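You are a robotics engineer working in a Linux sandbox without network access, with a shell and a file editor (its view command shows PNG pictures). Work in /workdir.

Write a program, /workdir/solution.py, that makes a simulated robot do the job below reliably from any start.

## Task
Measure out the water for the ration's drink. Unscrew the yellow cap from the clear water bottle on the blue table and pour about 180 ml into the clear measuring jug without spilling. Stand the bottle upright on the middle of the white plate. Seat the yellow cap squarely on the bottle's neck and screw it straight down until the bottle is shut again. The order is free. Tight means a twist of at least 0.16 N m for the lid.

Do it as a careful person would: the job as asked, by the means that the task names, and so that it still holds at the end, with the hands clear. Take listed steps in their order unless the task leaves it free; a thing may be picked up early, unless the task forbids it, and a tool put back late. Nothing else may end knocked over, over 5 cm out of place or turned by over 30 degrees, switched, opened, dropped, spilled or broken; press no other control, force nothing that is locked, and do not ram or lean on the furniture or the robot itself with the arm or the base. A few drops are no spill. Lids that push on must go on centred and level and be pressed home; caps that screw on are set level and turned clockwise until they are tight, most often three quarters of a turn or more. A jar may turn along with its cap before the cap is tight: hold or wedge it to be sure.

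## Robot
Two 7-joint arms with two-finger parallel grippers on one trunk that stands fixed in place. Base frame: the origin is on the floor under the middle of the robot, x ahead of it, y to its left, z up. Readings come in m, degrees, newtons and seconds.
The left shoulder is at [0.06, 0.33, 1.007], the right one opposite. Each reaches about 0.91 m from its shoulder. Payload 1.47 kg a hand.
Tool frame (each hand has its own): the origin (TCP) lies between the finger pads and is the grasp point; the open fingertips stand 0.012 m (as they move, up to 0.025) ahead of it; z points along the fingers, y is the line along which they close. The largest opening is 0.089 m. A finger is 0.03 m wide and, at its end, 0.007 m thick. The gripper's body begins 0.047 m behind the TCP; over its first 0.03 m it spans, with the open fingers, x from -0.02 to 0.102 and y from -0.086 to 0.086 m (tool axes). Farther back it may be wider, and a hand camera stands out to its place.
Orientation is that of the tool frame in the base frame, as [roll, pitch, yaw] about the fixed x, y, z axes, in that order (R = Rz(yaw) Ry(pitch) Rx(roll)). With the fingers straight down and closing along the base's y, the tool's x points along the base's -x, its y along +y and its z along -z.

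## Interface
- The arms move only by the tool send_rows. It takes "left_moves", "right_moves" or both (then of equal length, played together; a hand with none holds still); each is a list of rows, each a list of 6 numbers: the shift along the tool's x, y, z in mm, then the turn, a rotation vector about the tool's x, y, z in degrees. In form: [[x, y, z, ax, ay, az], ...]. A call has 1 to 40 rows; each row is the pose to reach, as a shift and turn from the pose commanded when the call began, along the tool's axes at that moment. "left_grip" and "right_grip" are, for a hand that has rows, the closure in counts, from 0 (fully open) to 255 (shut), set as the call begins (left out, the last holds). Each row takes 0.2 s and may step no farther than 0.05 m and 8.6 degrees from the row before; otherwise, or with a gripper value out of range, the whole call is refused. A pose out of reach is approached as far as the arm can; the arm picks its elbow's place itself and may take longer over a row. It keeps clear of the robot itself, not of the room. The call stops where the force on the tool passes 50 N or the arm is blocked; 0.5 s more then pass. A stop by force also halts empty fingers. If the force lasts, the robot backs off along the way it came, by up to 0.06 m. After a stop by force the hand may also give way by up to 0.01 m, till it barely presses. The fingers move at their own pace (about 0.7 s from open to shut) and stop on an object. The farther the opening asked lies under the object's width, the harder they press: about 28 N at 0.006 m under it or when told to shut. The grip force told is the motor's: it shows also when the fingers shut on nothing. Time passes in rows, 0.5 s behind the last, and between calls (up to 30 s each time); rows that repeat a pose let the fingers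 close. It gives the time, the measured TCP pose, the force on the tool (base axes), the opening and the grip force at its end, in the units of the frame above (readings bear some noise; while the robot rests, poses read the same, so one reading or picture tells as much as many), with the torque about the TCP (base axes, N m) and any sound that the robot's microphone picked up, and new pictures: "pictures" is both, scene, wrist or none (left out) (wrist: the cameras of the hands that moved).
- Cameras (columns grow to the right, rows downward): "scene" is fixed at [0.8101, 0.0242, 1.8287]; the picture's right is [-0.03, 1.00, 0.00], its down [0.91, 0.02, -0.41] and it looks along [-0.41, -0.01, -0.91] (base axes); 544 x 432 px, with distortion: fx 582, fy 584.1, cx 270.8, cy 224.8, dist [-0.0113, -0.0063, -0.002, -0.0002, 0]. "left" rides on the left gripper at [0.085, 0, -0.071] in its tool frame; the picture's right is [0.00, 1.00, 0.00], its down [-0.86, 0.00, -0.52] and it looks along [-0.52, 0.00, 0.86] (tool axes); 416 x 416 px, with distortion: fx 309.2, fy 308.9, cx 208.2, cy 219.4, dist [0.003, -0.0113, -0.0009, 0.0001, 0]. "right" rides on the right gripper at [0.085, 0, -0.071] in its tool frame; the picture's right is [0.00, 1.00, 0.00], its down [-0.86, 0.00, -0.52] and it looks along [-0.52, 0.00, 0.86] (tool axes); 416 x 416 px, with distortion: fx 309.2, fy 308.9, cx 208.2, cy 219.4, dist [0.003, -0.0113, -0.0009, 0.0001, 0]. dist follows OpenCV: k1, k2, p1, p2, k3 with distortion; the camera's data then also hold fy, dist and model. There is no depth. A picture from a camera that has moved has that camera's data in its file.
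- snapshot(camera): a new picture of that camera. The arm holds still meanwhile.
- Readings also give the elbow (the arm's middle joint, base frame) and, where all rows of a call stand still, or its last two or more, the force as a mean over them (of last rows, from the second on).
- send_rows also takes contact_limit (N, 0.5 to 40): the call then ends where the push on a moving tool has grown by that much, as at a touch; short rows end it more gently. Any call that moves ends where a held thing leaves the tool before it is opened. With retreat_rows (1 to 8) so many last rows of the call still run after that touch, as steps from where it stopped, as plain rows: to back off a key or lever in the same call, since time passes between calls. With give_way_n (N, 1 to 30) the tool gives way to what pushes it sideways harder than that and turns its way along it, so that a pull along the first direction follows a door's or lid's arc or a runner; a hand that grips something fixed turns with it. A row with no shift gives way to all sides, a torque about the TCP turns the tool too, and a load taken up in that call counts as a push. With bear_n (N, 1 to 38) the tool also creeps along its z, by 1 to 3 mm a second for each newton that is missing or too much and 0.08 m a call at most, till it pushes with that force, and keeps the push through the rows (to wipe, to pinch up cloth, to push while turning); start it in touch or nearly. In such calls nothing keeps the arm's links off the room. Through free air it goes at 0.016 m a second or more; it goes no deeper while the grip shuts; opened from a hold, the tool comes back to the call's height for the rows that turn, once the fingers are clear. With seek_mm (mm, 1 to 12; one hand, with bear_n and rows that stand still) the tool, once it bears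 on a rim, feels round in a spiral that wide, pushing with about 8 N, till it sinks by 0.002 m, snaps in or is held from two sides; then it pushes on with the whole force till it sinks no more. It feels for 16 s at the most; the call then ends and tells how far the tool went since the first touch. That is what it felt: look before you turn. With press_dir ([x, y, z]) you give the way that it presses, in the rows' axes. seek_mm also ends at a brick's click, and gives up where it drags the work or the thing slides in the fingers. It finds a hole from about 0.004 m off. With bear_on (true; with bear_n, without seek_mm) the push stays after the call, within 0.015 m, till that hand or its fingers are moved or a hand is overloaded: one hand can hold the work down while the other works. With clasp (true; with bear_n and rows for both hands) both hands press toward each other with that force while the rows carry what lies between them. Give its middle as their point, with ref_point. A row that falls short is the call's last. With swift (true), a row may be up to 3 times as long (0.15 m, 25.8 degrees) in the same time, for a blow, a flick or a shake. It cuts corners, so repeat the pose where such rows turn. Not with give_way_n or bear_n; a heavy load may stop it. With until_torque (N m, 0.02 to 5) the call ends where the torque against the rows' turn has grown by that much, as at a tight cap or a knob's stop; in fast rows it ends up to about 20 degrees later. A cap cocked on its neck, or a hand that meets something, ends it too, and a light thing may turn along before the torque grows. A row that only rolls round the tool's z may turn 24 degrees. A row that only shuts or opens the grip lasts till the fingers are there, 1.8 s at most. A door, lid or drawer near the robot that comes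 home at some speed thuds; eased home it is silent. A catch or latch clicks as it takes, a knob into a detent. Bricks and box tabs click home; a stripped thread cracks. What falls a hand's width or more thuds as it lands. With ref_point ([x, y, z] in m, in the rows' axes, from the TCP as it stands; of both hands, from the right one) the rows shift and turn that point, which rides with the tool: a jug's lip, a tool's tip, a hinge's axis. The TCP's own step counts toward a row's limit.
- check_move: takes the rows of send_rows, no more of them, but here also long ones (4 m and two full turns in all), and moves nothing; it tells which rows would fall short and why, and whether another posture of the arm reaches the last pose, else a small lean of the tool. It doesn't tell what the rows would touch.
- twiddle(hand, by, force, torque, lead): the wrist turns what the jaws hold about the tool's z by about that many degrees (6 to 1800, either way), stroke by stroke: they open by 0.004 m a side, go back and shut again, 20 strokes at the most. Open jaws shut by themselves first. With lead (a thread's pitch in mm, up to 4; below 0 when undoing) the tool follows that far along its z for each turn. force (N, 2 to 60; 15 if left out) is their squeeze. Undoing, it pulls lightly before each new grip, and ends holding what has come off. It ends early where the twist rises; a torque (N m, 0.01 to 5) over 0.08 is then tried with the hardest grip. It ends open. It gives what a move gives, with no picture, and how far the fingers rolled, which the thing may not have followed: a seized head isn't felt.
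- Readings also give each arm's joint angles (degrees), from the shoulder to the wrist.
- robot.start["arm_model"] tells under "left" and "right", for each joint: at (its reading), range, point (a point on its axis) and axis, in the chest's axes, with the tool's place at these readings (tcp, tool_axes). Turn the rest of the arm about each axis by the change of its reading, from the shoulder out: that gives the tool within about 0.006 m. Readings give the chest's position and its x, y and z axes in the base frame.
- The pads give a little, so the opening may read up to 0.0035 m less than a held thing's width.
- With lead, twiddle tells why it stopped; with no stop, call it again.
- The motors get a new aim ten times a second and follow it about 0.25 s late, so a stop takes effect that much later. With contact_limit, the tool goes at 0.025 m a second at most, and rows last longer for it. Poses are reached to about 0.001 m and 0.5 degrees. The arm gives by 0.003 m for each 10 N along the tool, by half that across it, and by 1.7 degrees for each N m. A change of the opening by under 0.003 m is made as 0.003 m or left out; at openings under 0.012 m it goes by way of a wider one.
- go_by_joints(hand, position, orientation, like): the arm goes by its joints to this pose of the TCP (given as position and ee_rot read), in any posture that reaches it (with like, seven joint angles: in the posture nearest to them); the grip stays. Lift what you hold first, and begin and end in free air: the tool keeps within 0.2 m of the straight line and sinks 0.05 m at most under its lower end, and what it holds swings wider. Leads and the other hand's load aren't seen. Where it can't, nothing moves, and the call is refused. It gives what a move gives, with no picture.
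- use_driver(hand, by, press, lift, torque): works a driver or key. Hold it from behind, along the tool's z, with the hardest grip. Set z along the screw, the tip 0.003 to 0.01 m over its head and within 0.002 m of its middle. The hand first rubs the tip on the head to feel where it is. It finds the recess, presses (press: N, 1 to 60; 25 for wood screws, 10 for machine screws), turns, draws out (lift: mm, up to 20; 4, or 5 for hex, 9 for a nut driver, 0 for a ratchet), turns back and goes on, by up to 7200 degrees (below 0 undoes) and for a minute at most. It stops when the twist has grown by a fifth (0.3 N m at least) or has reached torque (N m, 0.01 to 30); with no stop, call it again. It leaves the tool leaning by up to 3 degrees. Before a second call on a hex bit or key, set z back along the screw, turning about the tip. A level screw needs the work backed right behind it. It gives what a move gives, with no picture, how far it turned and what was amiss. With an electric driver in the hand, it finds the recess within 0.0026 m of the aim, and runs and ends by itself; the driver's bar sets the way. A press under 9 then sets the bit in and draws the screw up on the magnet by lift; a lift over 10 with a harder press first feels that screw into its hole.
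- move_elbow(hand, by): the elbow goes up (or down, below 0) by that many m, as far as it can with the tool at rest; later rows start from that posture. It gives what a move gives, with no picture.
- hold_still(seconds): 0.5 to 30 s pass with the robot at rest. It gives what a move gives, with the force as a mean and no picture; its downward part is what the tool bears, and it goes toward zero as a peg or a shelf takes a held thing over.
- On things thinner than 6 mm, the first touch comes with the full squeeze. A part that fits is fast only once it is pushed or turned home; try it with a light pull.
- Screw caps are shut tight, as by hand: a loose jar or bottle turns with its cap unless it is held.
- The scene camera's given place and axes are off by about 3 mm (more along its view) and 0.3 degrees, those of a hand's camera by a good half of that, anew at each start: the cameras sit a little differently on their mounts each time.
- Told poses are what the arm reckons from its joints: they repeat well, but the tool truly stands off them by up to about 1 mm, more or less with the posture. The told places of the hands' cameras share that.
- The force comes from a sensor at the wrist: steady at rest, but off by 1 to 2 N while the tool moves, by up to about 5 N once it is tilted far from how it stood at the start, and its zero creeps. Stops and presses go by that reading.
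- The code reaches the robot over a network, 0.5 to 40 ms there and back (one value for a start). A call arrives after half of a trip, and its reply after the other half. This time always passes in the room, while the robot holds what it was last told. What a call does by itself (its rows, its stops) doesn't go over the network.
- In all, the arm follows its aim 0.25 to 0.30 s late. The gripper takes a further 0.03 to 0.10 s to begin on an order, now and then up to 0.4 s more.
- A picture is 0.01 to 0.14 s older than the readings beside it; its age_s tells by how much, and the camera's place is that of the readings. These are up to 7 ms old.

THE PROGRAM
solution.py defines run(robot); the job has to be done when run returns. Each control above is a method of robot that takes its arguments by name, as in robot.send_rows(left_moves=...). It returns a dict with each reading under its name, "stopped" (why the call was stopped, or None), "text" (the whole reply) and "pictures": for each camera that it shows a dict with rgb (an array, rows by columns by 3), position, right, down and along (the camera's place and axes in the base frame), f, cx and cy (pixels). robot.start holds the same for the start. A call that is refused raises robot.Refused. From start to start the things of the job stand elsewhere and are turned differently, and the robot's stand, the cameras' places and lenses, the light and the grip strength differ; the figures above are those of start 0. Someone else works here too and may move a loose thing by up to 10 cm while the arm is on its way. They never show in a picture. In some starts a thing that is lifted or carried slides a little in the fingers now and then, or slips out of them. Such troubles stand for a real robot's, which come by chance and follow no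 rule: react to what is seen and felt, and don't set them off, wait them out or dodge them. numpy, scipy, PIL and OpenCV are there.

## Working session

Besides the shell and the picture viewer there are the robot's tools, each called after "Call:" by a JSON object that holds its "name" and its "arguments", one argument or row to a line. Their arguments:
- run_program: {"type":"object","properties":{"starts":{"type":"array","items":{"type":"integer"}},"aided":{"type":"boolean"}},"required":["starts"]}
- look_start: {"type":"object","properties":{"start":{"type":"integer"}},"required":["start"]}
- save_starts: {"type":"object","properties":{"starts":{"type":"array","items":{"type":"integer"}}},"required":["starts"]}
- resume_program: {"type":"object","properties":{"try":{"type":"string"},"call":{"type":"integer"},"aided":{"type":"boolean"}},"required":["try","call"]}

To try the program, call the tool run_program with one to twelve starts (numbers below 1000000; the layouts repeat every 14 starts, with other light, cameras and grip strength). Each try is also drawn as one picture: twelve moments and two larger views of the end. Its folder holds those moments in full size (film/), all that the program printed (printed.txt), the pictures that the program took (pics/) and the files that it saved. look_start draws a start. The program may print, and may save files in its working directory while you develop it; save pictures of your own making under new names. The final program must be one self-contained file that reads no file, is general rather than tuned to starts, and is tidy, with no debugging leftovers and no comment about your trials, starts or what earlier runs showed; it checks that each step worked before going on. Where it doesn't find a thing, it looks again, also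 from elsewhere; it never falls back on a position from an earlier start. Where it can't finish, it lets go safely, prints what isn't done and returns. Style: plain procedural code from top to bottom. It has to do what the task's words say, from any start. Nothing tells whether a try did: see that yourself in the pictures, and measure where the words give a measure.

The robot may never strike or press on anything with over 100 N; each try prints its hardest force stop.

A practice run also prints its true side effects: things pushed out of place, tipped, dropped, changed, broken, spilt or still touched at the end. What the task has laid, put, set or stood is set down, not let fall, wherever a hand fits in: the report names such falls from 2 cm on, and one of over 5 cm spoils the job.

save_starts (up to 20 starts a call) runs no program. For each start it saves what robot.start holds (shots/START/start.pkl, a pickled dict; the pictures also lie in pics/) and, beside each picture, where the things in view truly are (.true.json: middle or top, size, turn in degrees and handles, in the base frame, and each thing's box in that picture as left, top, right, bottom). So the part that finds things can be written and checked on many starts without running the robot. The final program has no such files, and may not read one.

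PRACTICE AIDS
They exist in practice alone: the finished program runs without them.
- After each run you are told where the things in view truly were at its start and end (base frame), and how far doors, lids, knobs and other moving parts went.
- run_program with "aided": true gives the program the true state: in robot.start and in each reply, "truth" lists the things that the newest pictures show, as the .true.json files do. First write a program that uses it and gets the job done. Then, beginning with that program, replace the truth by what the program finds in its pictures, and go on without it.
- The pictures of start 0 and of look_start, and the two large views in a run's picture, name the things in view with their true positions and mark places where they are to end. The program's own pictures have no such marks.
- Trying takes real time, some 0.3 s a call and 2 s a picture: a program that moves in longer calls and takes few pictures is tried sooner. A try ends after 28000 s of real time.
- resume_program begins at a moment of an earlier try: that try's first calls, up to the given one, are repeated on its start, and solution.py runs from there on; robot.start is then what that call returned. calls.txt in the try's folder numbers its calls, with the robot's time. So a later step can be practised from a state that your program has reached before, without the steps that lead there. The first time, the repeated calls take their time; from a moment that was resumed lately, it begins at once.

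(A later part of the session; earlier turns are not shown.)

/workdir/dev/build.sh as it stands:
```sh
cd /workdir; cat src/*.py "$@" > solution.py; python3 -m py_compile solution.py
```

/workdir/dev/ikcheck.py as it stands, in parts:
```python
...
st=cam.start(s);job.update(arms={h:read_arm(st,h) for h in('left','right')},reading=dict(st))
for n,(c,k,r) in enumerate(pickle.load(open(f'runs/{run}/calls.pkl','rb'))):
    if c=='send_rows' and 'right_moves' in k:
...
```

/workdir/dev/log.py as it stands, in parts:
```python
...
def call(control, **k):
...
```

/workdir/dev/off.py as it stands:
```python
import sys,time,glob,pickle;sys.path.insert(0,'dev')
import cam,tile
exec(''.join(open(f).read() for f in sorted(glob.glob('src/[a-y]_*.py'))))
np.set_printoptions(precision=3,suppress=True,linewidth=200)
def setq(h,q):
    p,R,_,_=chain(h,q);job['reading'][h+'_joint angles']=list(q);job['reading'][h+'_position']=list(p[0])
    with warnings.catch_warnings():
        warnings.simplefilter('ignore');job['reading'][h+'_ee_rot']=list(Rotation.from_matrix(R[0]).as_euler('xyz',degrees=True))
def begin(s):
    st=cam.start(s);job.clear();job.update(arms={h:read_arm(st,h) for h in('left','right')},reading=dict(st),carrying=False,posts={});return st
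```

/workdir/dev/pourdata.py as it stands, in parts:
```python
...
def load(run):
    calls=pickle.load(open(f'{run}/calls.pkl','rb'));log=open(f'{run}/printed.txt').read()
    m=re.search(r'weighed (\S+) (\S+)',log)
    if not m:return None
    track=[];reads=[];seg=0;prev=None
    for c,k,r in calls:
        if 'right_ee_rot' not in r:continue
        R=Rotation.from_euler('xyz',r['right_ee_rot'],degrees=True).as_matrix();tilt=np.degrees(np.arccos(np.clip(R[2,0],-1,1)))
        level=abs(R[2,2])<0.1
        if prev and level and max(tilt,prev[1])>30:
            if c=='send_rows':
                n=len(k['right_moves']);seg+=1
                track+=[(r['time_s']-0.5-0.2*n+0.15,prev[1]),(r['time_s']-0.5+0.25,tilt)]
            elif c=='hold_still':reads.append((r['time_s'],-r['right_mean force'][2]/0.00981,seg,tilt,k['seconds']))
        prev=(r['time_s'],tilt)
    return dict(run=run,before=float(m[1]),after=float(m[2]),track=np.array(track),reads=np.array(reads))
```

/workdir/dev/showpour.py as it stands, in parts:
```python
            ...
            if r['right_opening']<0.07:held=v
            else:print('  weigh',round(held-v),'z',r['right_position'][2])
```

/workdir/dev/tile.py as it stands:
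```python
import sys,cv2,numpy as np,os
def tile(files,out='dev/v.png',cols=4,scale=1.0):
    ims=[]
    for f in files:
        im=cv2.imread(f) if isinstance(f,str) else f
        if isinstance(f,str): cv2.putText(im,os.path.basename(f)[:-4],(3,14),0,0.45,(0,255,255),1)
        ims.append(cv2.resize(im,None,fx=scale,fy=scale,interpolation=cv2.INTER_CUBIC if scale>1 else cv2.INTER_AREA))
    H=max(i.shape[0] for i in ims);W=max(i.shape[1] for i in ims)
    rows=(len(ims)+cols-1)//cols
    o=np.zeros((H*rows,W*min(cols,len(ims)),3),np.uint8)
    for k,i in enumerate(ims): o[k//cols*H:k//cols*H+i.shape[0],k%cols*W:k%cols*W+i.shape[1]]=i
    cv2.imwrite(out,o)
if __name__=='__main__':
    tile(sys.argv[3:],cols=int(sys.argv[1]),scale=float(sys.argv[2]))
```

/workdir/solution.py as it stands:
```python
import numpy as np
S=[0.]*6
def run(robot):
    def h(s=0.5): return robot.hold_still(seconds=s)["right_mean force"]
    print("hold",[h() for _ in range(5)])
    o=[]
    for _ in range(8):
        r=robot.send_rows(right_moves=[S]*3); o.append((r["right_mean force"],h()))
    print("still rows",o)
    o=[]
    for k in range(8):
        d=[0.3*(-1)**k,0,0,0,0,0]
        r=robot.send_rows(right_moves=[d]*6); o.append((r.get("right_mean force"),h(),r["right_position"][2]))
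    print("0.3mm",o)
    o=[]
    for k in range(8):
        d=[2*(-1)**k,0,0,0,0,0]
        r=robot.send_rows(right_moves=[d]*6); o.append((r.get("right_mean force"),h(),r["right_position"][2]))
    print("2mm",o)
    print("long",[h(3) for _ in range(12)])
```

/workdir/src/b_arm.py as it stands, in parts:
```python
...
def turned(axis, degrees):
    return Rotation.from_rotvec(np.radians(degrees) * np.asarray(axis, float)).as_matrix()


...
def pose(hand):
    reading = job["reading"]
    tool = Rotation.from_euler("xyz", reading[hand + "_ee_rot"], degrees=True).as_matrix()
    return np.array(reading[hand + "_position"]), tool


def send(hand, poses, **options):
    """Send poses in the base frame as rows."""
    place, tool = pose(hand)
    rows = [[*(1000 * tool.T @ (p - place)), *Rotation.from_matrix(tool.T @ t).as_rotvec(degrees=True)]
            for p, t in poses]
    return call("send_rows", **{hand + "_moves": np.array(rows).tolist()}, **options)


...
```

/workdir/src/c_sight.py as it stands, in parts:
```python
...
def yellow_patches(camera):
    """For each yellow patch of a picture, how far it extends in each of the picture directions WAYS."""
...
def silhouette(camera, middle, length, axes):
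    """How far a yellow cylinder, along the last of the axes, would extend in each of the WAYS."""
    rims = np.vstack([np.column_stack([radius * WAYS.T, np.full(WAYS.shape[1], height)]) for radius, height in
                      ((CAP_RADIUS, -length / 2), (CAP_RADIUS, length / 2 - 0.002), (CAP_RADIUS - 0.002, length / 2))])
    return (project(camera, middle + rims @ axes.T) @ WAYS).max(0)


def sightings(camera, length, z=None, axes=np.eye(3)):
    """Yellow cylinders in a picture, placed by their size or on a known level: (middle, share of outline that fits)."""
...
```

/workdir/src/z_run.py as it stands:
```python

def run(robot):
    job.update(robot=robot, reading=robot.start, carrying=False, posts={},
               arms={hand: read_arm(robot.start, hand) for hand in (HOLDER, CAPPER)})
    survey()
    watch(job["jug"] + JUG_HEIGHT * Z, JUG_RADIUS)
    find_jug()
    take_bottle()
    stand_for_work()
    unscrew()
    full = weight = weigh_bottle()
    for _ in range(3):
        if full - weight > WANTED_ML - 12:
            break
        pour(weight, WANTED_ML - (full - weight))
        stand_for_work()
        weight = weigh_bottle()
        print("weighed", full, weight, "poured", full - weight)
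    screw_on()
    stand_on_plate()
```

Call:
{"name": "resume_program", "arguments": {
  "try": "011_start4",
  "call": 46,
  "aided": true
}}

```text
start 4: the program ran to its end; ended at 188 s after 65 calls; force stops 0; side effects: water bottle is still touched; water bottle/cap is still touched; picture: runs/012_start4/film.png
truly, at the start (base frame, m): water bottle middle [0.59, 0.045, 0.856], turned -149.0 degrees; measuring jug middle [0.434, 0.315, 0.822], turned -11.0 degrees; side plate middle [0.735, -0.231, 0.76], turned -131.0 degrees; lid middle [0.59, 0.045, 0.96], turned -149.0 degrees
truly, at the end (base frame, m): water bottle middle [0.589, 0.046, 0.86], turned -149.0 degrees; measuring jug middle [0.434, 0.315, 0.822], turned -11.0 degrees; side plate middle [0.735, -0.231, 0.76], turned -131.0 degrees; lid middle [0.588, 0.046, 1.058], turned 143.0 degrees; pouch stand middle [0.743, 0.261, 0.8], turned 135.0 degrees; dial middle [0.587, 0.375, 0.798], turned to 0.0 degrees (shut 0.0, open 355.0); kitchen timer middle [0.587, 0.375, 0.767], turned -45.0 degrees; kitchen scale tare button middle [0.668, 0.427, 0.769], slid to -0.0 (shut 0.0, open 0.002)
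truly, parts that move: dial turns from 0 (shut) to 355 (open) degrees: 0 at the start, 0 to 0 on the way, 0 at the end; kitchen scale tare button slides from 0 (shut) to 2 (open) mm: -0 at the start, -0 to -0 on the way, -0 at the end
hold [[-0.14, -0.09, -1.85], [-0.14, -0.11, -1.83], [-0.16, -0.09, -1.85], [-0.15, -0.09, -1.83], [-0.18, -0.09, -1.84]]
still rows [([-0.17, -0.09, -1.82], [-0.18, -0.09, -1.81]), ([-0.19, -0.08, -1.82], [-0.2, -0.09, -1.84]), ([-0.19, -0.12, -1.84], [-0.18, -0.11, -1.85]), ([-0.19, -0.13, -1.83], [-0.19, -0.13, -1.82]), ([-0.17, -0.14, -1.8], [-0.16, -0.14, -1.79]), ([-0.18, -0.14, -1.81], [-0.17, -0.14, -1.8]), ([-0.18, -0.14, -1.79], [-0.16, -0.13, -1.79]), ([-0.15, -0.12, -1.79], [-0.14, -0.12, -1.8])]
0.3mm [([-0.14, -0.12, -1.8], [-0.14, -0.1, -1.79], 0.8424), ([-0.14, -0.1, -1.79], [-0.13, -0.09, -1.82], 0.8424), ([-0.12, -0.09, -1.83], [-0.12, -0.09, -1.82], 0.8424), ([-0.12, -0.09, -1.81], [-0.11, -0.09, -1.81], 0.8424), ([-0.11, -0.09, -1.81], [-0.1, -0.07, -1.8], 0.8424), ([-0.1, -0.09, -1.81], [-0.1, -0.09, -1.82], 0.8424), ([-0.09, -0.08, -1.83], [-0.1, -0.08, -1.84], 0.8424), ([-0.12, -0.08, -1.85], [-0.13, -0.08, -1.84], 0.8424)]
2mm [([-0.16, -0.33, -1.98], [-0.17, -0.32, -2.0], 0.8446), ([0.01, -0.16, -1.97], [0.01, -0.15, -1.96], 0.843), ([-0.04, -0.04, -1.84], [-0.04, -0.01, -1.85], 0.8444), ([0.15, 0.03, -1.69], [0.17, 0.01, -1.68], 0.8429), ([0.04, -0.07, -1.76], [0.03, -0.06, -1.76], 0.8442), ([-0.12, 0.14, -1.96], [-0.12, 0.13, -1.96], 0.8429), ([-0.11, 0.13, -1.95], [-0.13, 0.14, -1.98], 0.8443), ([0.08, -0.02, -1.88], [0.09, -0.04, -1.86], 0.8431)]
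long [[0.08, -0.03, -1.86], [0.09, -0.01, -1.84], [0.1, 0.01, -1.82], [0.1, 0.02, -1.84], [0.12, 0.0, -1.87], [0.13, -0.02, -1.88], [0.11, -0.03, -1.88], [0.12, -0.04, -1.87], [0.12, -0.02, -1.9], [0.11, 0.0, -1.91], [0.09, 0.01, -1.91], [0.08, 0.0, -1.91]]
```

```bash
cd /workdir && python3 - <<'E'
import pickle,numpy as np
for run,n in(('011_start4',80),('011_start6',74),('011_start2',130),('011_start2',67)):
    calls=pickle.load(open(f'runs/{run}/calls.pkl','rb'))
    rows=np.array(calls[n-1][1]['right_moves']);print(run,calls[n-3][2].get('right_position'),rows[:,0].round().tolist())
    if run=='011_start4':
        open('dev/exp.py','w').write('ROWS='+repr(rows.round(2).tolist())+'''
def run(robot):
    job.update(robot=robot, reading=robot.start)
    call("hold_still",seconds=0.5)
    p,R=pose(HOLDER)
    poses=[(p+R@np.array(r[:3])/1000,R@turned(np.array(r[3:]),1)) for r in ROWS]
    for k in range(0,40,2):
        r=send(HOLDER,poses[k:k+2],pictures="wrist")
        t=[t for t in r["truth"] if t["name"]=="water bottle"][0]
        q,T=pose(HOLDER)
        print(k,r["time_s"],q.round(3),(1000*T.T@(np.array(t["centre"])-q)).round(),t["tilt"],t["foot_top_z"],r["right_contact_force"],r["right_opening"],r["right_finger_force"],r["stopped"],r.get("sound"))
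''')
E
sh dev/build.sh dev/exp.py
```

```text
011_start4 [0.5873, 0.0466, 0.8369] [14.0, 29.0, 43.0, 58.0, 72.0, 87.0, 101.0, 116.0, 130.0, 145.0, 159.0, 174.0, 174.0, 174.0, 174.0, 174.0, 174.0, 174.0, 174.0, 174.0, 174.0, 174.0, 174.0, 174.0, 174.0, 174.0, 174.0, 174.0, 174.0, 174.0, 174.0, 174.0, 174.0, 174.0, 174.0, 174.0, 174.0, 174.0, 174.0, 171.0]
011_start6 [0.3434, -0.2071, 0.8377] [14.0, 29.0, 43.0, 58.0, 72.0, 87.0, 101.0, 116.0, 130.0, 145.0, 159.0, 174.0, 174.0, 174.0, 174.0, 174.0, 174.0, 174.0, 174.0, 174.0, 174.0, 174.0, 174.0, 174.0, 174.0, 171.0]
011_start2 [0.4407, -0.0155, 0.8377] [14.0, 29.0, 43.0, 58.0, 72.0, 87.0, 101.0, 116.0, 130.0, 144.0, 159.0, 173.0, 173.0, 173.0, 174.0, 174.0, 174.0, 174.0, 174.0, 174.0, 174.0, 174.0, 174.0, 174.0, 174.0, 174.0, 174.0, 174.0, 174.0, 174.0, 174.0, 174.0, 174.0, 174.0, 174.0, 174.0, 171.0]
011_start2 [0.4421, -0.0145, 0.8373] [14.0, 29.0, 43.0, 58.0, 72.0, 87.0, 101.0, 116.0, 130.0, 145.0, 159.0, 174.0, 174.0, 174.0, 174.0, 174.0, 174.0, 174.0, 174.0, 174.0, 174.0, 174.0, 174.0, 174.0, 174.0, 174.0, 174.0, 174.0, 174.0, 174.0, 174.0, 174.0, 174.0, 174.0, 174.0, 174.0, 171.0]
```

Call:
{"name": "resume_program", "arguments": {
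  "try": "011_start4",
  "call": 78,
  "aided": true
}}

```text
start 4: the program ran to its end; ended at 136 s after 21 calls; force stops 0; side effects: water bottle is still touched; water bottle/cap is still touched; picture: runs/013_start4/film.png
truly, at the start (base frame, m): water bottle middle [0.59, 0.045, 0.856], turned -149.0 degrees; measuring jug middle [0.434, 0.315, 0.822], turned -11.0 degrees; side plate middle [0.735, -0.231, 0.76], turned -131.0 degrees; lid middle [0.59, 0.045, 0.96], turned -149.0 degrees
truly, at the end (base frame, m): water bottle middle [0.282, 0.296, 1.027], turned -124.0 degrees; measuring jug middle [0.434, 0.315, 0.822], turned -11.0 degrees; side plate middle [0.735, -0.231, 0.76], turned -131.0 degrees; lid middle [0.405, 0.329, 1.175], turned 137.0 degrees; dial middle [0.587, 0.375, 0.798], turned to 0.0 degrees (shut 0.0, open 355.0); kitchen timer middle [0.587, 0.375, 0.767], turned -45.0 degrees
truly, parts that move: dial turns from 0 (shut) to 355 (open) degrees: 0 at the start, 0 to 0 on the way, 0 at the end; kitchen scale tare button slides from 0 (shut) to 2 (open) mm: -0 at the start, -0 to -0 on the way, -0 at the end
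0 117.5 [0.587 0.047 0.866] [20.  1.  4.] 0 [0.779, 0.993] [-0.2, -0.1, -2.0] 0.0589 27.5 None None
2 118.4 [0.587 0.048 0.894] [20.  1.  4.] 0 [0.807, 1.02] [0.0, -0.2, -2.1] 0.0589 28.0 None None
4 119.3 [0.588 0.046 0.925] [19.  1.  3.] 0 [0.838, 1.051] [-0.1, -0.2, -2.0] 0.0589 28.1 None None
6 120.3 [0.587 0.046 0.952] [19. -0.  4.] 0 [0.865, 1.078] [-0.1, 0.2, -2.1] 0.0589 27.8 None None
8 121.4 [0.588 0.047 0.983] [19.  1.  3.] 1 [0.896, 1.109] [-0.3, 0.1, -1.8] 0.0589 27.5 None None
10 122.3 [0.587 0.046 1.01 ] [19.  0.  3.] 0 [0.922, 1.136] [-0.3, 0.1, -2.3] 0.0589 27.8 None None
12 123.3 [0.565 0.065 1.012] [19.  1.  3.] 0 [0.924, 1.138] [0.1, -0.3, -2.0] 0.0589 28.0 None None
14 124.3 [0.543 0.084 1.01 ] [19.  1.  3.] 0 [0.923, 1.137] [0.1, -0.2, -2.1] 0.0589 28.0 None None
16 125.3 [0.52  0.1   1.011] [20.  1.  4.] 0 [0.924, 1.137] [-0.2, 0.1, -2.1] 0.0589 27.9 None None
18 126.2 [0.496 0.12  1.01 ] [20.  0.  3.] 0 [0.923, 1.137] [-0.2, 0.0, -1.8] 0.0589 27.8 None None
20 127.3 [0.475 0.137 1.012] [19.  1.  4.] 0 [0.924, 1.137] [-0.3, 0.2, -1.7] 0.0589 27.5 None None
22 128.2 [0.451 0.156 1.011] [19.  1.  4.] 0 [0.924, 1.137] [-0.1, -0.3, -1.9] 0.0589 27.3 None None
24 129.2 [0.429 0.175 1.011] [19.  1.  3.] 0 [0.924, 1.137] [0.0, 0.0, -2.1] 0.0589 28.1 None None
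26 130.1 [0.407 0.192 1.01 ] [20.  1.  3.] 0 [0.923, 1.136] [-0.1, 0.1, -1.8] 0.0589 27.6 None None
28 131.0 [0.384 0.211 1.011] [19.  0.  3.] 0 [0.924, 1.137] [-0.4, -0.1, -1.6] 0.0589 27.2 None None
30 131.9 [0.361 0.229 1.011] [20.  0.  4.] 0 [0.924, 1.137] [0.1, 0.0, -2.1] 0.0589 27.5 None None
32 132.9 [0.34  0.248 1.011] [19.  0.  3.] 0 [0.924, 1.137] [0.0, 0.1, -2.0] 0.0589 27.8 None None
34 133.8 [0.316 0.266 1.011] [19.  1.  4.] 0 [0.924, 1.137] [-0.1, -0.2, -2.2] 0.0589 28.4 None None
36 134.7 [0.293 0.284 1.011] [20.  0.  3.] 0 [0.924, 1.137] [0.0, 0.1, -1.9] 0.0589 27.8 None None
38 135.7 [0.283 0.292 1.008] [19.  0.  4.] 0 [0.92, 1.134] [-0.2, 0.0, -1.7] 0.0589 28.2 None None
```

```bash
cd /workdir && python3 - <<'E'
import pickle,numpy as np
calls=pickle.load(open(f'runs/011_start4/calls.pkl','rb'))
rows=np.array(calls[79][1]['right_moves'])
open('solution.py','w').write('import numpy as np\nROWS='+repr(rows.tolist())+'''
def run(robot):
    r=robot.send_rows(right_moves=ROWS,pictures="both")
    print(r["text"])
    print([t for t in r["truth"] if t["name"]=="water bottle"])
    robot.snapshot(camera="left")
''')
E
```

```text
(no output)
```

Call:
{"name": "resume_program", "arguments": {
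  "try": "011_start4",
  "call": 79,
  "aided": true
}}

```text
start 4: the program ran to its end; ended at 124 s after 2 calls; force stops 0; side effects: water bottle is still touched; water bottle/cap is still touched; picture: runs/014_start4/film.png
truly, at the start (base frame, m): water bottle middle [0.59, 0.045, 0.856], turned -149.0 degrees; measuring jug middle [0.434, 0.315, 0.822], turned -11.0 degrees; side plate middle [0.735, -0.231, 0.76], turned -131.0 degrees; lid middle [0.59, 0.045, 0.96], turned -149.0 degrees
truly, at the end (base frame, m): water bottle middle [0.283, 0.297, 1.028], turned -124.0 degrees; measuring jug middle [0.434, 0.315, 0.822], turned -11.0 degrees; side plate middle [0.735, -0.231, 0.76], turned -131.0 degrees; lid middle [0.405, 0.329, 1.175], turned 138.0 degrees; dial middle [0.587, 0.375, 0.798], turned to 0.0 degrees (shut 0.0, open 355.0); kitchen timer middle [0.587, 0.375, 0.767], turned -45.0 degrees
truly, parts that move: dial turns from 0 (shut) to 355 (open) degrees: 0 at the start, 0 to 0 on the way, 0 at the end; kitchen scale tare button slides from 0 (shut) to 2 (open) mm: -0 at the start, -0 to -0 on the way, -0 at the end
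time_s: 124.2
left_position: [0.4052, 0.3287, 1.1897]
left_ee_rot: [-179.8, -1.9, 135.2]
left_contact_force: [-0.2, -0.5, -0.4]
left_moment: [0.08, -0.02, -0.01]
left_opening: 0.0312
left_finger_force: 28.0
left_joint angles: [16.0, -19.8, -10.9, 99.0, -4.8, 102.0, 140.1]
left_elbow: [0.014, 0.3531, 1.2999]
right_position: [0.2827, 0.2932, 1.0088]
right_ee_rot: [-94.1, -90.0, 15.2]
right_contact_force: [0.1, -0.2, -1.8]
right_moment: [-0.09, 0.01, -0.01]
right_opening: 0.0589
right_finger_force: 27.6
right_joint angles: [88.0, 21.9, -32.6, 118.4, 132.7, 67.0, -141.1]
right_elbow: [0.0938, -0.1808, 1.2621]
right joints allow a turn about the tool's z of: [320.0, -60.0]
chest position: [-0.0, -0.0002, 1.0071]
chest axes: [[1.0, 0.0, 0.0], [0.0, 1.0, 0.0], [0.0, 0.0, 1.0]]
[{'name': 'water bottle', 'centre': [0.283, 0.297, 1.028], 'size': [0.064, 0.064, 0.213], 'yaw': -124.0, 'tilt': 0, 'foot_top_z': [0.922, 1.135]}]
```

```bash
cd /workdir && for s in 2 4 5 6 7 8; do ls runs/011_start$s/pics/*.png | xargs -n1 basename | tr '\n' ' '; echo; done; python3 dev/tile.py 4 0.9 runs/011_start4/pics/{096,098,168,201}_left.png $(ls runs/011_start2/pics/*_left.png | tail -n 6 | head -n 5 | tail -n 4)
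```

```text
000_left.png 000_right.png 000_scene.png 003_left.png 013_right.png 014_left.png 015_left.png 017_right.png 018_left.png 019_left.png 021_right.png 024_right.png 031_left.png 034_left.png 079_left.png 082_left.png 084_left.png 152_left.png 155_left.png 157_left.png 195_left.png 197_left.png 200_left.png 230_left.png 232_left.png 233_scene.png 234_left.png 235_right.png 
000_left.png 000_right.png 000_scene.png 003_right.png 004_left.png 008_left.png 017_right.png 018_left.png 019_left.png 022_right.png 023_left.png 024_scene.png 025_left.png 027_right.png 029_right.png 036_left.png 039_left.png 093_left.png 096_left.png 098_left.png 163_left.png 166_left.png 168_left.png 201_left.png 202_scene.png 203_left.png 204_right.png 
000_left.png 000_right.png 000_scene.png 003_left.png 013_right.png 014_left.png 015_left.png 017_right.png 018_left.png 019_left.png 022_right.png 024_right.png 034_left.png 037_left.png 089_left.png 092_left.png 094_left.png 162_left.png 164_left.png 191_left.png 194_left.png 198_right.png 
000_left.png 000_right.png 000_scene.png 003_right.png 004_left.png 008_left.png 026_right.png 027_left.png 028_left.png 030_right.png 031_left.png 032_left.png 034_right.png 037_right.png 047_left.png 050_left.png 088_left.png 091_left.png 093_left.png 154_left.png 157_left.png 159_left.png 190_left.png 193_left.png 213_left.png 215_left.png 220_right.png 
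000_left.png 000_right.png 000_scene.png 006_left.png 015_right.png 016_left.png 017_left.png 020_right.png 021_left.png 022_scene.png 035_left.png 036_left.png 039_left.png 042_right.png 044_right.png 051_left.png 054_left.png 085_left.png 088_left.png 090_left.png 151_left.png 153_left.png 156_left.png 192_left.png 195_left.png 221_left.png 223_left.png 228_right.png 
000_left.png 000_right.png 000_scene.png 003_right.png 004_left.png 008_left.png 017_right.png 018_left.png 019_left.png 022_right.png 023_left.png 024_scene.png 025_left.png 027_right.png 029_right.png 037_left.png 040_left.png 084_left.png 088_left.png 090_left.png 156_left.png 159_left.png 185_left.png 188_left.png 192_right.png 
```

View /workdir/dev/v.png

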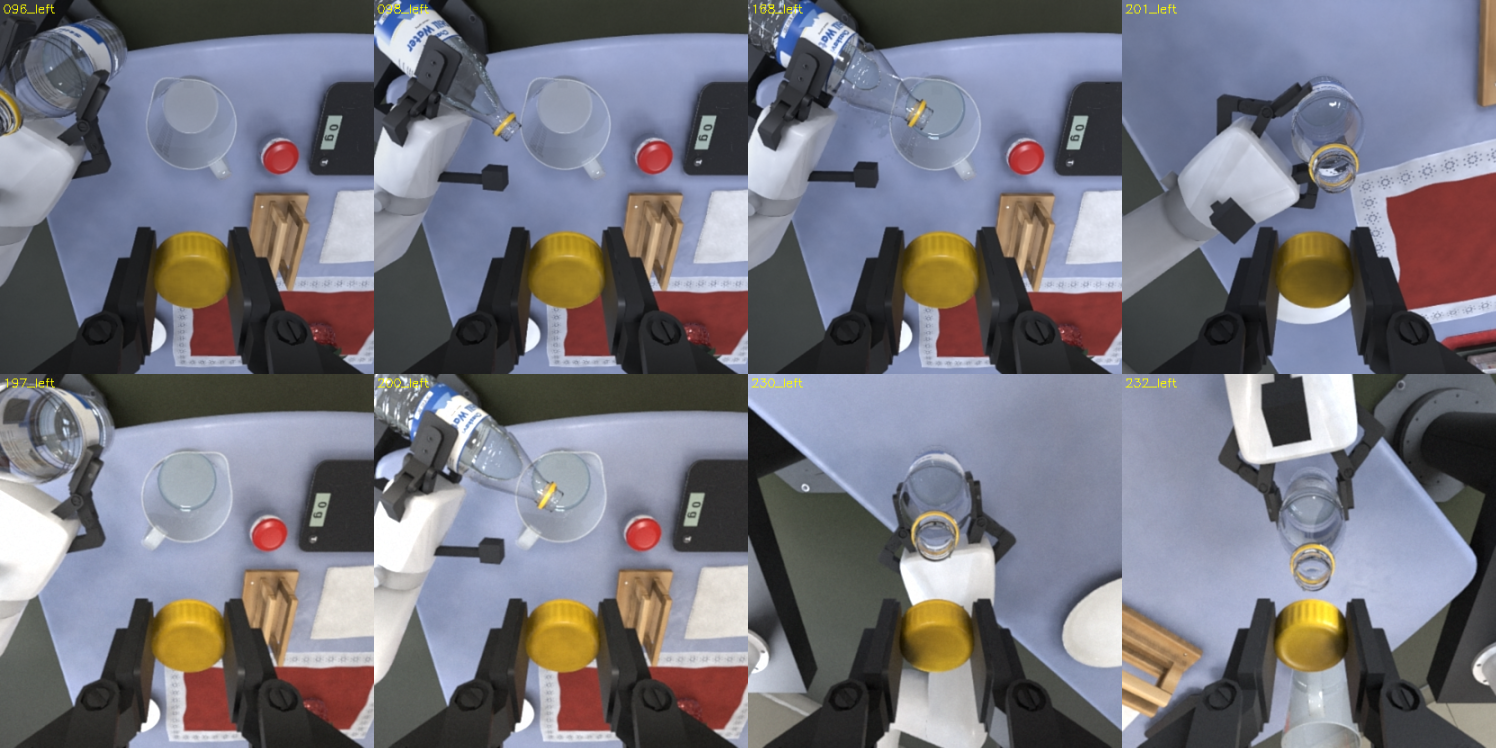

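```bash
cd /workdir && cat dev/cam.py; cat > dev/t16.py <<'E'
exec(open('dev/off.py').read())
begin(0)
ims=[]
for f in ['runs/011_start4/pics/201_left','runs/011_start2/pics/230_left','runs/011_start2/pics/232_left','runs/011_start5/pics/162_left']:
    c=cam.load(f+'.png')
    print(f,[(m.round(4),round(s,2)) for m,s in sightings(c,RING_LENGTH,0.75+RING_MIDDLE)])
    fine = cv2.resize(cv2.GaussianBlur(c["rgb"].astype(np.float32), (0, 0), 0.6), None, fx=2, fy=2)
    red, green, blue = fine.transpose(2, 0, 1)
    mask = np.uint8((red + green - 2 * blue > 0.25 * (red + green + 60)) & (green - blue > 0.6 * (red - blue)))
    m2 = cv2.morphologyEx(mask, cv2.MORPH_OPEN, np.ones((3, 3), np.uint8))
    sl=np.s_[290:500,330:560]
    ims.append(np.vstack([fine[sl][...,::-1].astype(np.uint8),np.dstack([mask*255,m2*255,m2*255])[sl]]))
cv2.imwrite('dev/v.png',cv2.resize(np.hstack(ims),None,fx=1.6,fy=1.6))
E
python3 dev/t16.py
```

```text
import numpy as np,cv2,json,pickle
def project(c,P):
    d=np.asarray(P,float)-c['position'];z=d@np.asarray(c['along']);x=d@np.asarray(c['right'])/z;y=d@np.asarray(c['down'])/z
    k1,k2,p1,p2,k3=c['dist'];r2=x*x+y*y;g=1+r2*(k1+r2*(k2+r2*k3))
    return np.stack([c['f']*(x*g+2*p1*x*y+p2*(r2+2*x*x))+c['cx'],c['fy']*(y*g+p1*(r2+2*y*y)+2*p2*x*y)+c['cy']],-1)
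def rays(c,uv):
    K=np.array([[c['f'],0,c['cx']],[0,c['fy'],c['cy']],[0,0,1]])
    n=cv2.undistortPoints(np.asarray(uv,float).reshape(-1,1,2),K,np.asarray(c['dist'],float)).reshape(-1,2)
    return n[:,:1]*c['right']+n[:,1:]*c['down']+c['along']
def onz(c,uv,z):
    d=rays(c,uv);return c['position']+d*((z-c['position'][2])/d[:,2:])
def load(png):
    c=json.load(open(png[:-4]+'.json'))
    for k in('position','right','down','along','dist'):c[k]=np.array(c[k],float)
    c['rgb']=cv2.imread(png)[:,:,::-1].copy();return c
def start(s): return pickle.load(open(f'/workdir/shots/{s}/start.pkl','rb'))
def things(s):
    o={}
    for c in ('scene','left','right'):
        for t in json.load(open(f'/workdir/shots/{s}/pics/000_{c}.true.json'))['things']: o[t['name']]=t
    return o
runs/011_start4/pics/201_left [(array([0.599, 0.065, 0.949]), np.float64(0.42)), (array([ 0.624, -0.003,  0.949]), np.float64(0.04))]
runs/011_start2/pics/230_left [(array([ 0.438, -0.005,  0.949]), np.float64(0.75)), (array([ 0.44 , -0.074,  0.949]), np.float64(0.02))]
runs/011_start2/pics/232_left [(array([ 0.438, -0.009,  0.949]), np.float64(0.29)), (array([0.447, 0.001, 0.949]), np.float64(0.12)), (array([0.439, 0.041, 0.949]), np.float64(0.02))]
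runs/011_start5/pics/162_left [(array([ 0.54 , -0.04 ,  0.949]), np.float64(0.48)), (array([ 0.54 , -0.038,  0.949]), np.float64(0.1)), (array([ 0.569, -0.098,  0.949]), np.float64(0.02))]
```

View /workdir/dev/v.png

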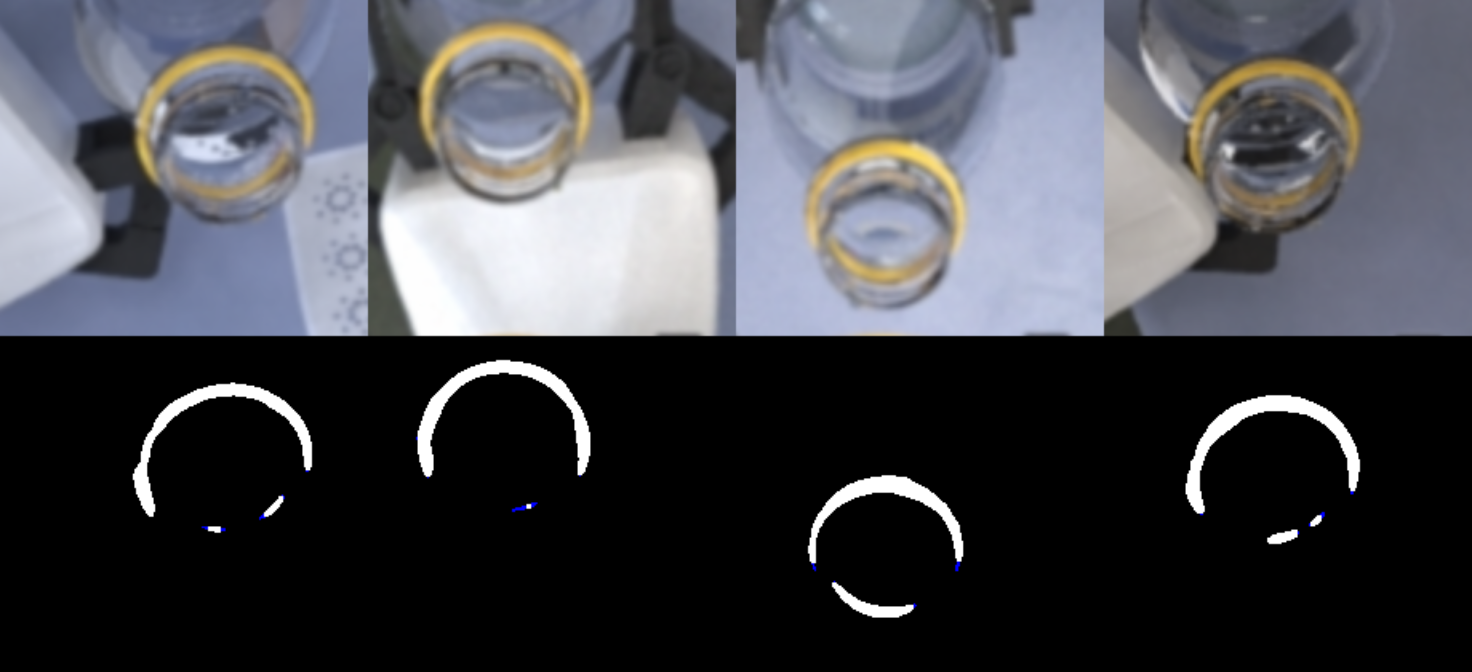

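```bash
cd /workdir && cat > dev/shots.py <<'E'
import pickle,glob,numpy as np,cam,warnings,os
from scipy.spatial.transform import Rotation
def shots(pattern):
    for run in sorted(glob.glob(pattern)):
        if not os.path.exists(f'{run}/calls.pkl'):continue
        calls=pickle.load(open(f'{run}/calls.pkl','rb'));files=[f for f in sorted(glob.glob(f'{run}/pics/*.png')) if not os.path.basename(f).startswith('000')]
        reading={};k=0;known={}
        for i,(c,a,r) in enumerate(calls):
            reading={**reading,**r}
            if c=='snapshot':
                f=files[k];k+=1;assert a['camera'] in f,(run,f,a)
                seen={t['name']:t for t in r.get('truth') or []};known={**known,**seen}
                yield dict(run=run,file=f,call=i+1,name=a['camera'],reading=reading,truth=seen,known=known)
def tool(r,h):return Rotation.from_euler('xyz',r[h+'_ee_rot'],degrees=True).as_matrix()
E
cat > dev/t17.py <<'E'
exec(open('dev/off.py').read())
from shots import *
begin(0)
res=[]
for s in shots('runs/01[01]_*'):
    r=s['reading']
    if s['name']!='left' or 'left_opening' not in r or not 0.028<r['left_opening']<0.034 or 'water bottle' not in s['truth']:continue
    b=s['truth']['water bottle']
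    if r['left_position'][2]>1.06 or b['tilt']>2:continue
    c=cam.load(s['file']);mid=np.array([*b['centre'][:2],b['foot_top_z'][0]+RING_MIDDLE])
    P=min(yellow_patches(c),key=lambda e:np.abs(e-silhouette(c,mid,RING_LENGTH,np.eye(3))).mean())
    m=silhouette(c,mid,RING_LENGTH,np.eye(3))-P
    # near directions: picture up
    near=WAYS[1]<0.15
    A=WAYS.T[near];x=np.linalg.lstsq(A,m[near],rcond=None)[0];m=m-WAYS.T@x
    res.append(m);print(s['file'],x.round(1),np.roll(m,-20)[:34:2].round(1))
print(np.roll(np.median(res,0),-20)[:34].round(1))
E
python3 dev/t17.py
```

```text
runs/010_start1/pics/146_left.png [-1.   2.2] [ 2.3  1.   0.5 -0.3  0.   0.  -0.2 -0.4  0.4  0.   0.2  0.2  0.6 -0.2 -0.2  0.   0.7]
runs/010_start1/pics/148_left.png [-4.4  2.1] [ 2.3  1.   0.8 -0.1  0.2  0.  -0.3 -0.2 -0.4  0.3  0.3  0.4  0.2 -0.1  0.2  0.3  1.6]
runs/010_start13/pics/136_left.png [-0.2 -1.4] [ 0.7 -0.7 -0.8 -0.4 -0.2  0.5  0.1  0.   0.2 -0.1 -0.1  0.2 -0.1 -0.4 -0.7 -0.5  0.2]
runs/010_start13/pics/138_left.png [ 0.6 -1.6] [ 2.5  1.   0.3  0.3  0.2  0.3  0.  -0.1 -0.2 -0.3  0.2 -0.1  0.5  0.5  0.4  0.4  1. ]
runs/010_start3/pics/144_left.png [0.7 1.8] [-0.1 -0.4 -0.8 -0.2  0.1  0.3  0.2  0.2  0.3 -0.2 -0.3 -0.1 -0.3 -0.3  0.1  0.5  1.7]
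runs/010_start3/pics/146_left.png [1.1 4.5] [ 0.3 -0.4 -0.6 -0.4  0.3  0.6  0.4  0.4  0.1 -0.2 -0.6 -0.3 -0.5  0.2  0.7  1.1  1.7]
runs/011_start2/pics/230_left.png [-0.4 -0.2] [-0.3 -0.5 -0.3 -0.4 -0.1  0.5  0.1  0.1  0.  -0.2 -0.3 -0.2  0.3 -0.2 -0.2 -0.4 -0.1]
runs/011_start2/pics/232_left.png [-0.   0.8] [ 2.2  1.1  0.7  0.7  0.6  0.4 -0.2 -0.3 -0.5 -0.7  0.3  0.5  0.6  0.4  0.7  1.   2.2]
runs/011_start2/pics/234_left.png [0.  0.6] [ 2.4  1.1  0.8  0.7  0.6  0.3 -0.2 -0.4 -0.2 -0.7  0.4  0.6  0.5  0.4  0.6  1.1  2.4]
runs/011_start4/pics/201_left.png [-2.8 -0.1] [-3.  -2.8 -2.5 -0.7  0.3  0.3  0.5  0.6  0.2  0.  -0.2 -0.4 -1.1 -1.2 -0.4  0.   1.8]
runs/011_start4/pics/203_left.png [-3.9  1.3] [-3.2 -2.9 -2.5 -0.9  0.3  0.4  0.5  0.5  0.3 -0.  -0.3 -0.4 -1.1 -1.3 -0.5  0.1  1.7]
runs/011_start5/pics/162_left.png [-1.   0.6] [-1.9 -2.4 -1.7 -0.4  0.2  0.3  0.2  0.4  0.4 -0.1 -0.3 -0.3 -0.5 -0.8 -0.5  0.2  1.2]
runs/011_start5/pics/164_left.png [-1.3 -1.1] [ 0.1 -0.4 -0.3 -0.5  0.1  0.3  0.3  0.4  0.1 -0.2 -0.2 -0.6 -0.1 -0.1  0.2  0.7  1.5]
runs/011_start6/pics/190_left.png [-0.2  1.7] [-0.5 -0.4 -0.1 -0.2  0.1  0.1  0.1 -0.1 -0.   0.  -0.1  0.   0.1 -0.   0.  -0.4  0.1]
runs/011_start6/pics/193_left.png [ 1.3 -1.3] [ 1.5  1.1  0.6  0.6  0.5  0.1 -0.  -0.2 -0.4 -0.7 -0.1  1.   0.6  0.4  0.6  0.7  1.5]
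runs/011_start7/pics/192_left.png [ 0.8 -0.5] [-1.5 -2.1 -1.6 -0.5 -0.2  0.   0.5  0.5  0.6 -0.2 -0.2 -0.5 -0.5 -1.  -0.6 -0.   1.2]
runs/011_start7/pics/195_left.png [-0.3  1.2] [ 1.6 -0.2 -0.6 -0.9 -0.1  0.4  0.4  0.4  0.1 -0.1 -0.1 -0.2 -0.5 -0.4 -0.2  0.8  2.6]
runs/011_start8/pics/156_left.png [-1.1 -2.7] [ 0.7  0.  -0.1 -0.1 -0.   0.1  0.1  0.   0.1 -0.2 -0.2  0.2  0.5 -0.1 -0.4  0.1  0.6]
runs/011_start8/pics/159_left.png [ 2.7 -4.8] [ 1.   0.6  0.5  0.5  0.5  0.5 -0.1 -0.1 -0.2 -0.3  0.   0.   0.2  0.5  0.9  1.4  2.2]
[ 0.7 -0.  -0.4 -0.5 -0.3 -0.6 -0.3  0.   0.2  0.2  0.3  0.2  0.1  0.1  0.  -0.   0.1 -0.1 -0.2 -0.2 -0.1 -0.2 -0.1 -0.   0.1  0.  -0.1 -0.4  0.   0.1  0.3  0.8  1.5  2.3]
```

```bash
cd /workdir && grep -h "find_plate\|find_bottle" runs/011_start{5,6,7,8}/log.txt | grep -A1 plate | grep -v "^--"; python3 dev/tile.py 4 0.9 runs/011_start5/pics/{191_left,194_left,198_right}.png runs/011_start6/pics/{215_left,220_right}.png runs/011_start7/pics/228_right.png runs/010_start1/pics/{178_left,182_right}.png
```

```text
find_plate 163 plate err [-3.3  3.  -0.5] 0.89
find_plate 165 plate err [-5.3  5.  -0.5] 0.58
find_bottle 169 bottle err [-0.6 -1.5  0. ] 0.98
find_plate 182 plate err [ 0.7 -3.7 -0.7] 0.87
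find_plate 184 plate err [ 0.7 -1.7 -0.7] 0.75
find_bottle 188 bottle err [-2.3  0.3 -0.5] 0.96
find_plate 190 plate err [-3.1 -1.8 -0.2] 0.86
find_plate 192 plate err [-3.1  2.2 -0.2] 0.68
find_bottle 196 bottle err [ 1.1 -0.5  1.4] 1.00
find_plate 159 plate err [-0.4 -1.8 -0.4] 0.89
find_plate 161 plate err [-0.4  0.2 -0.4] 0.74
find_bottle 165 bottle err [-3.7 -1.  -0.2] 0.96
```

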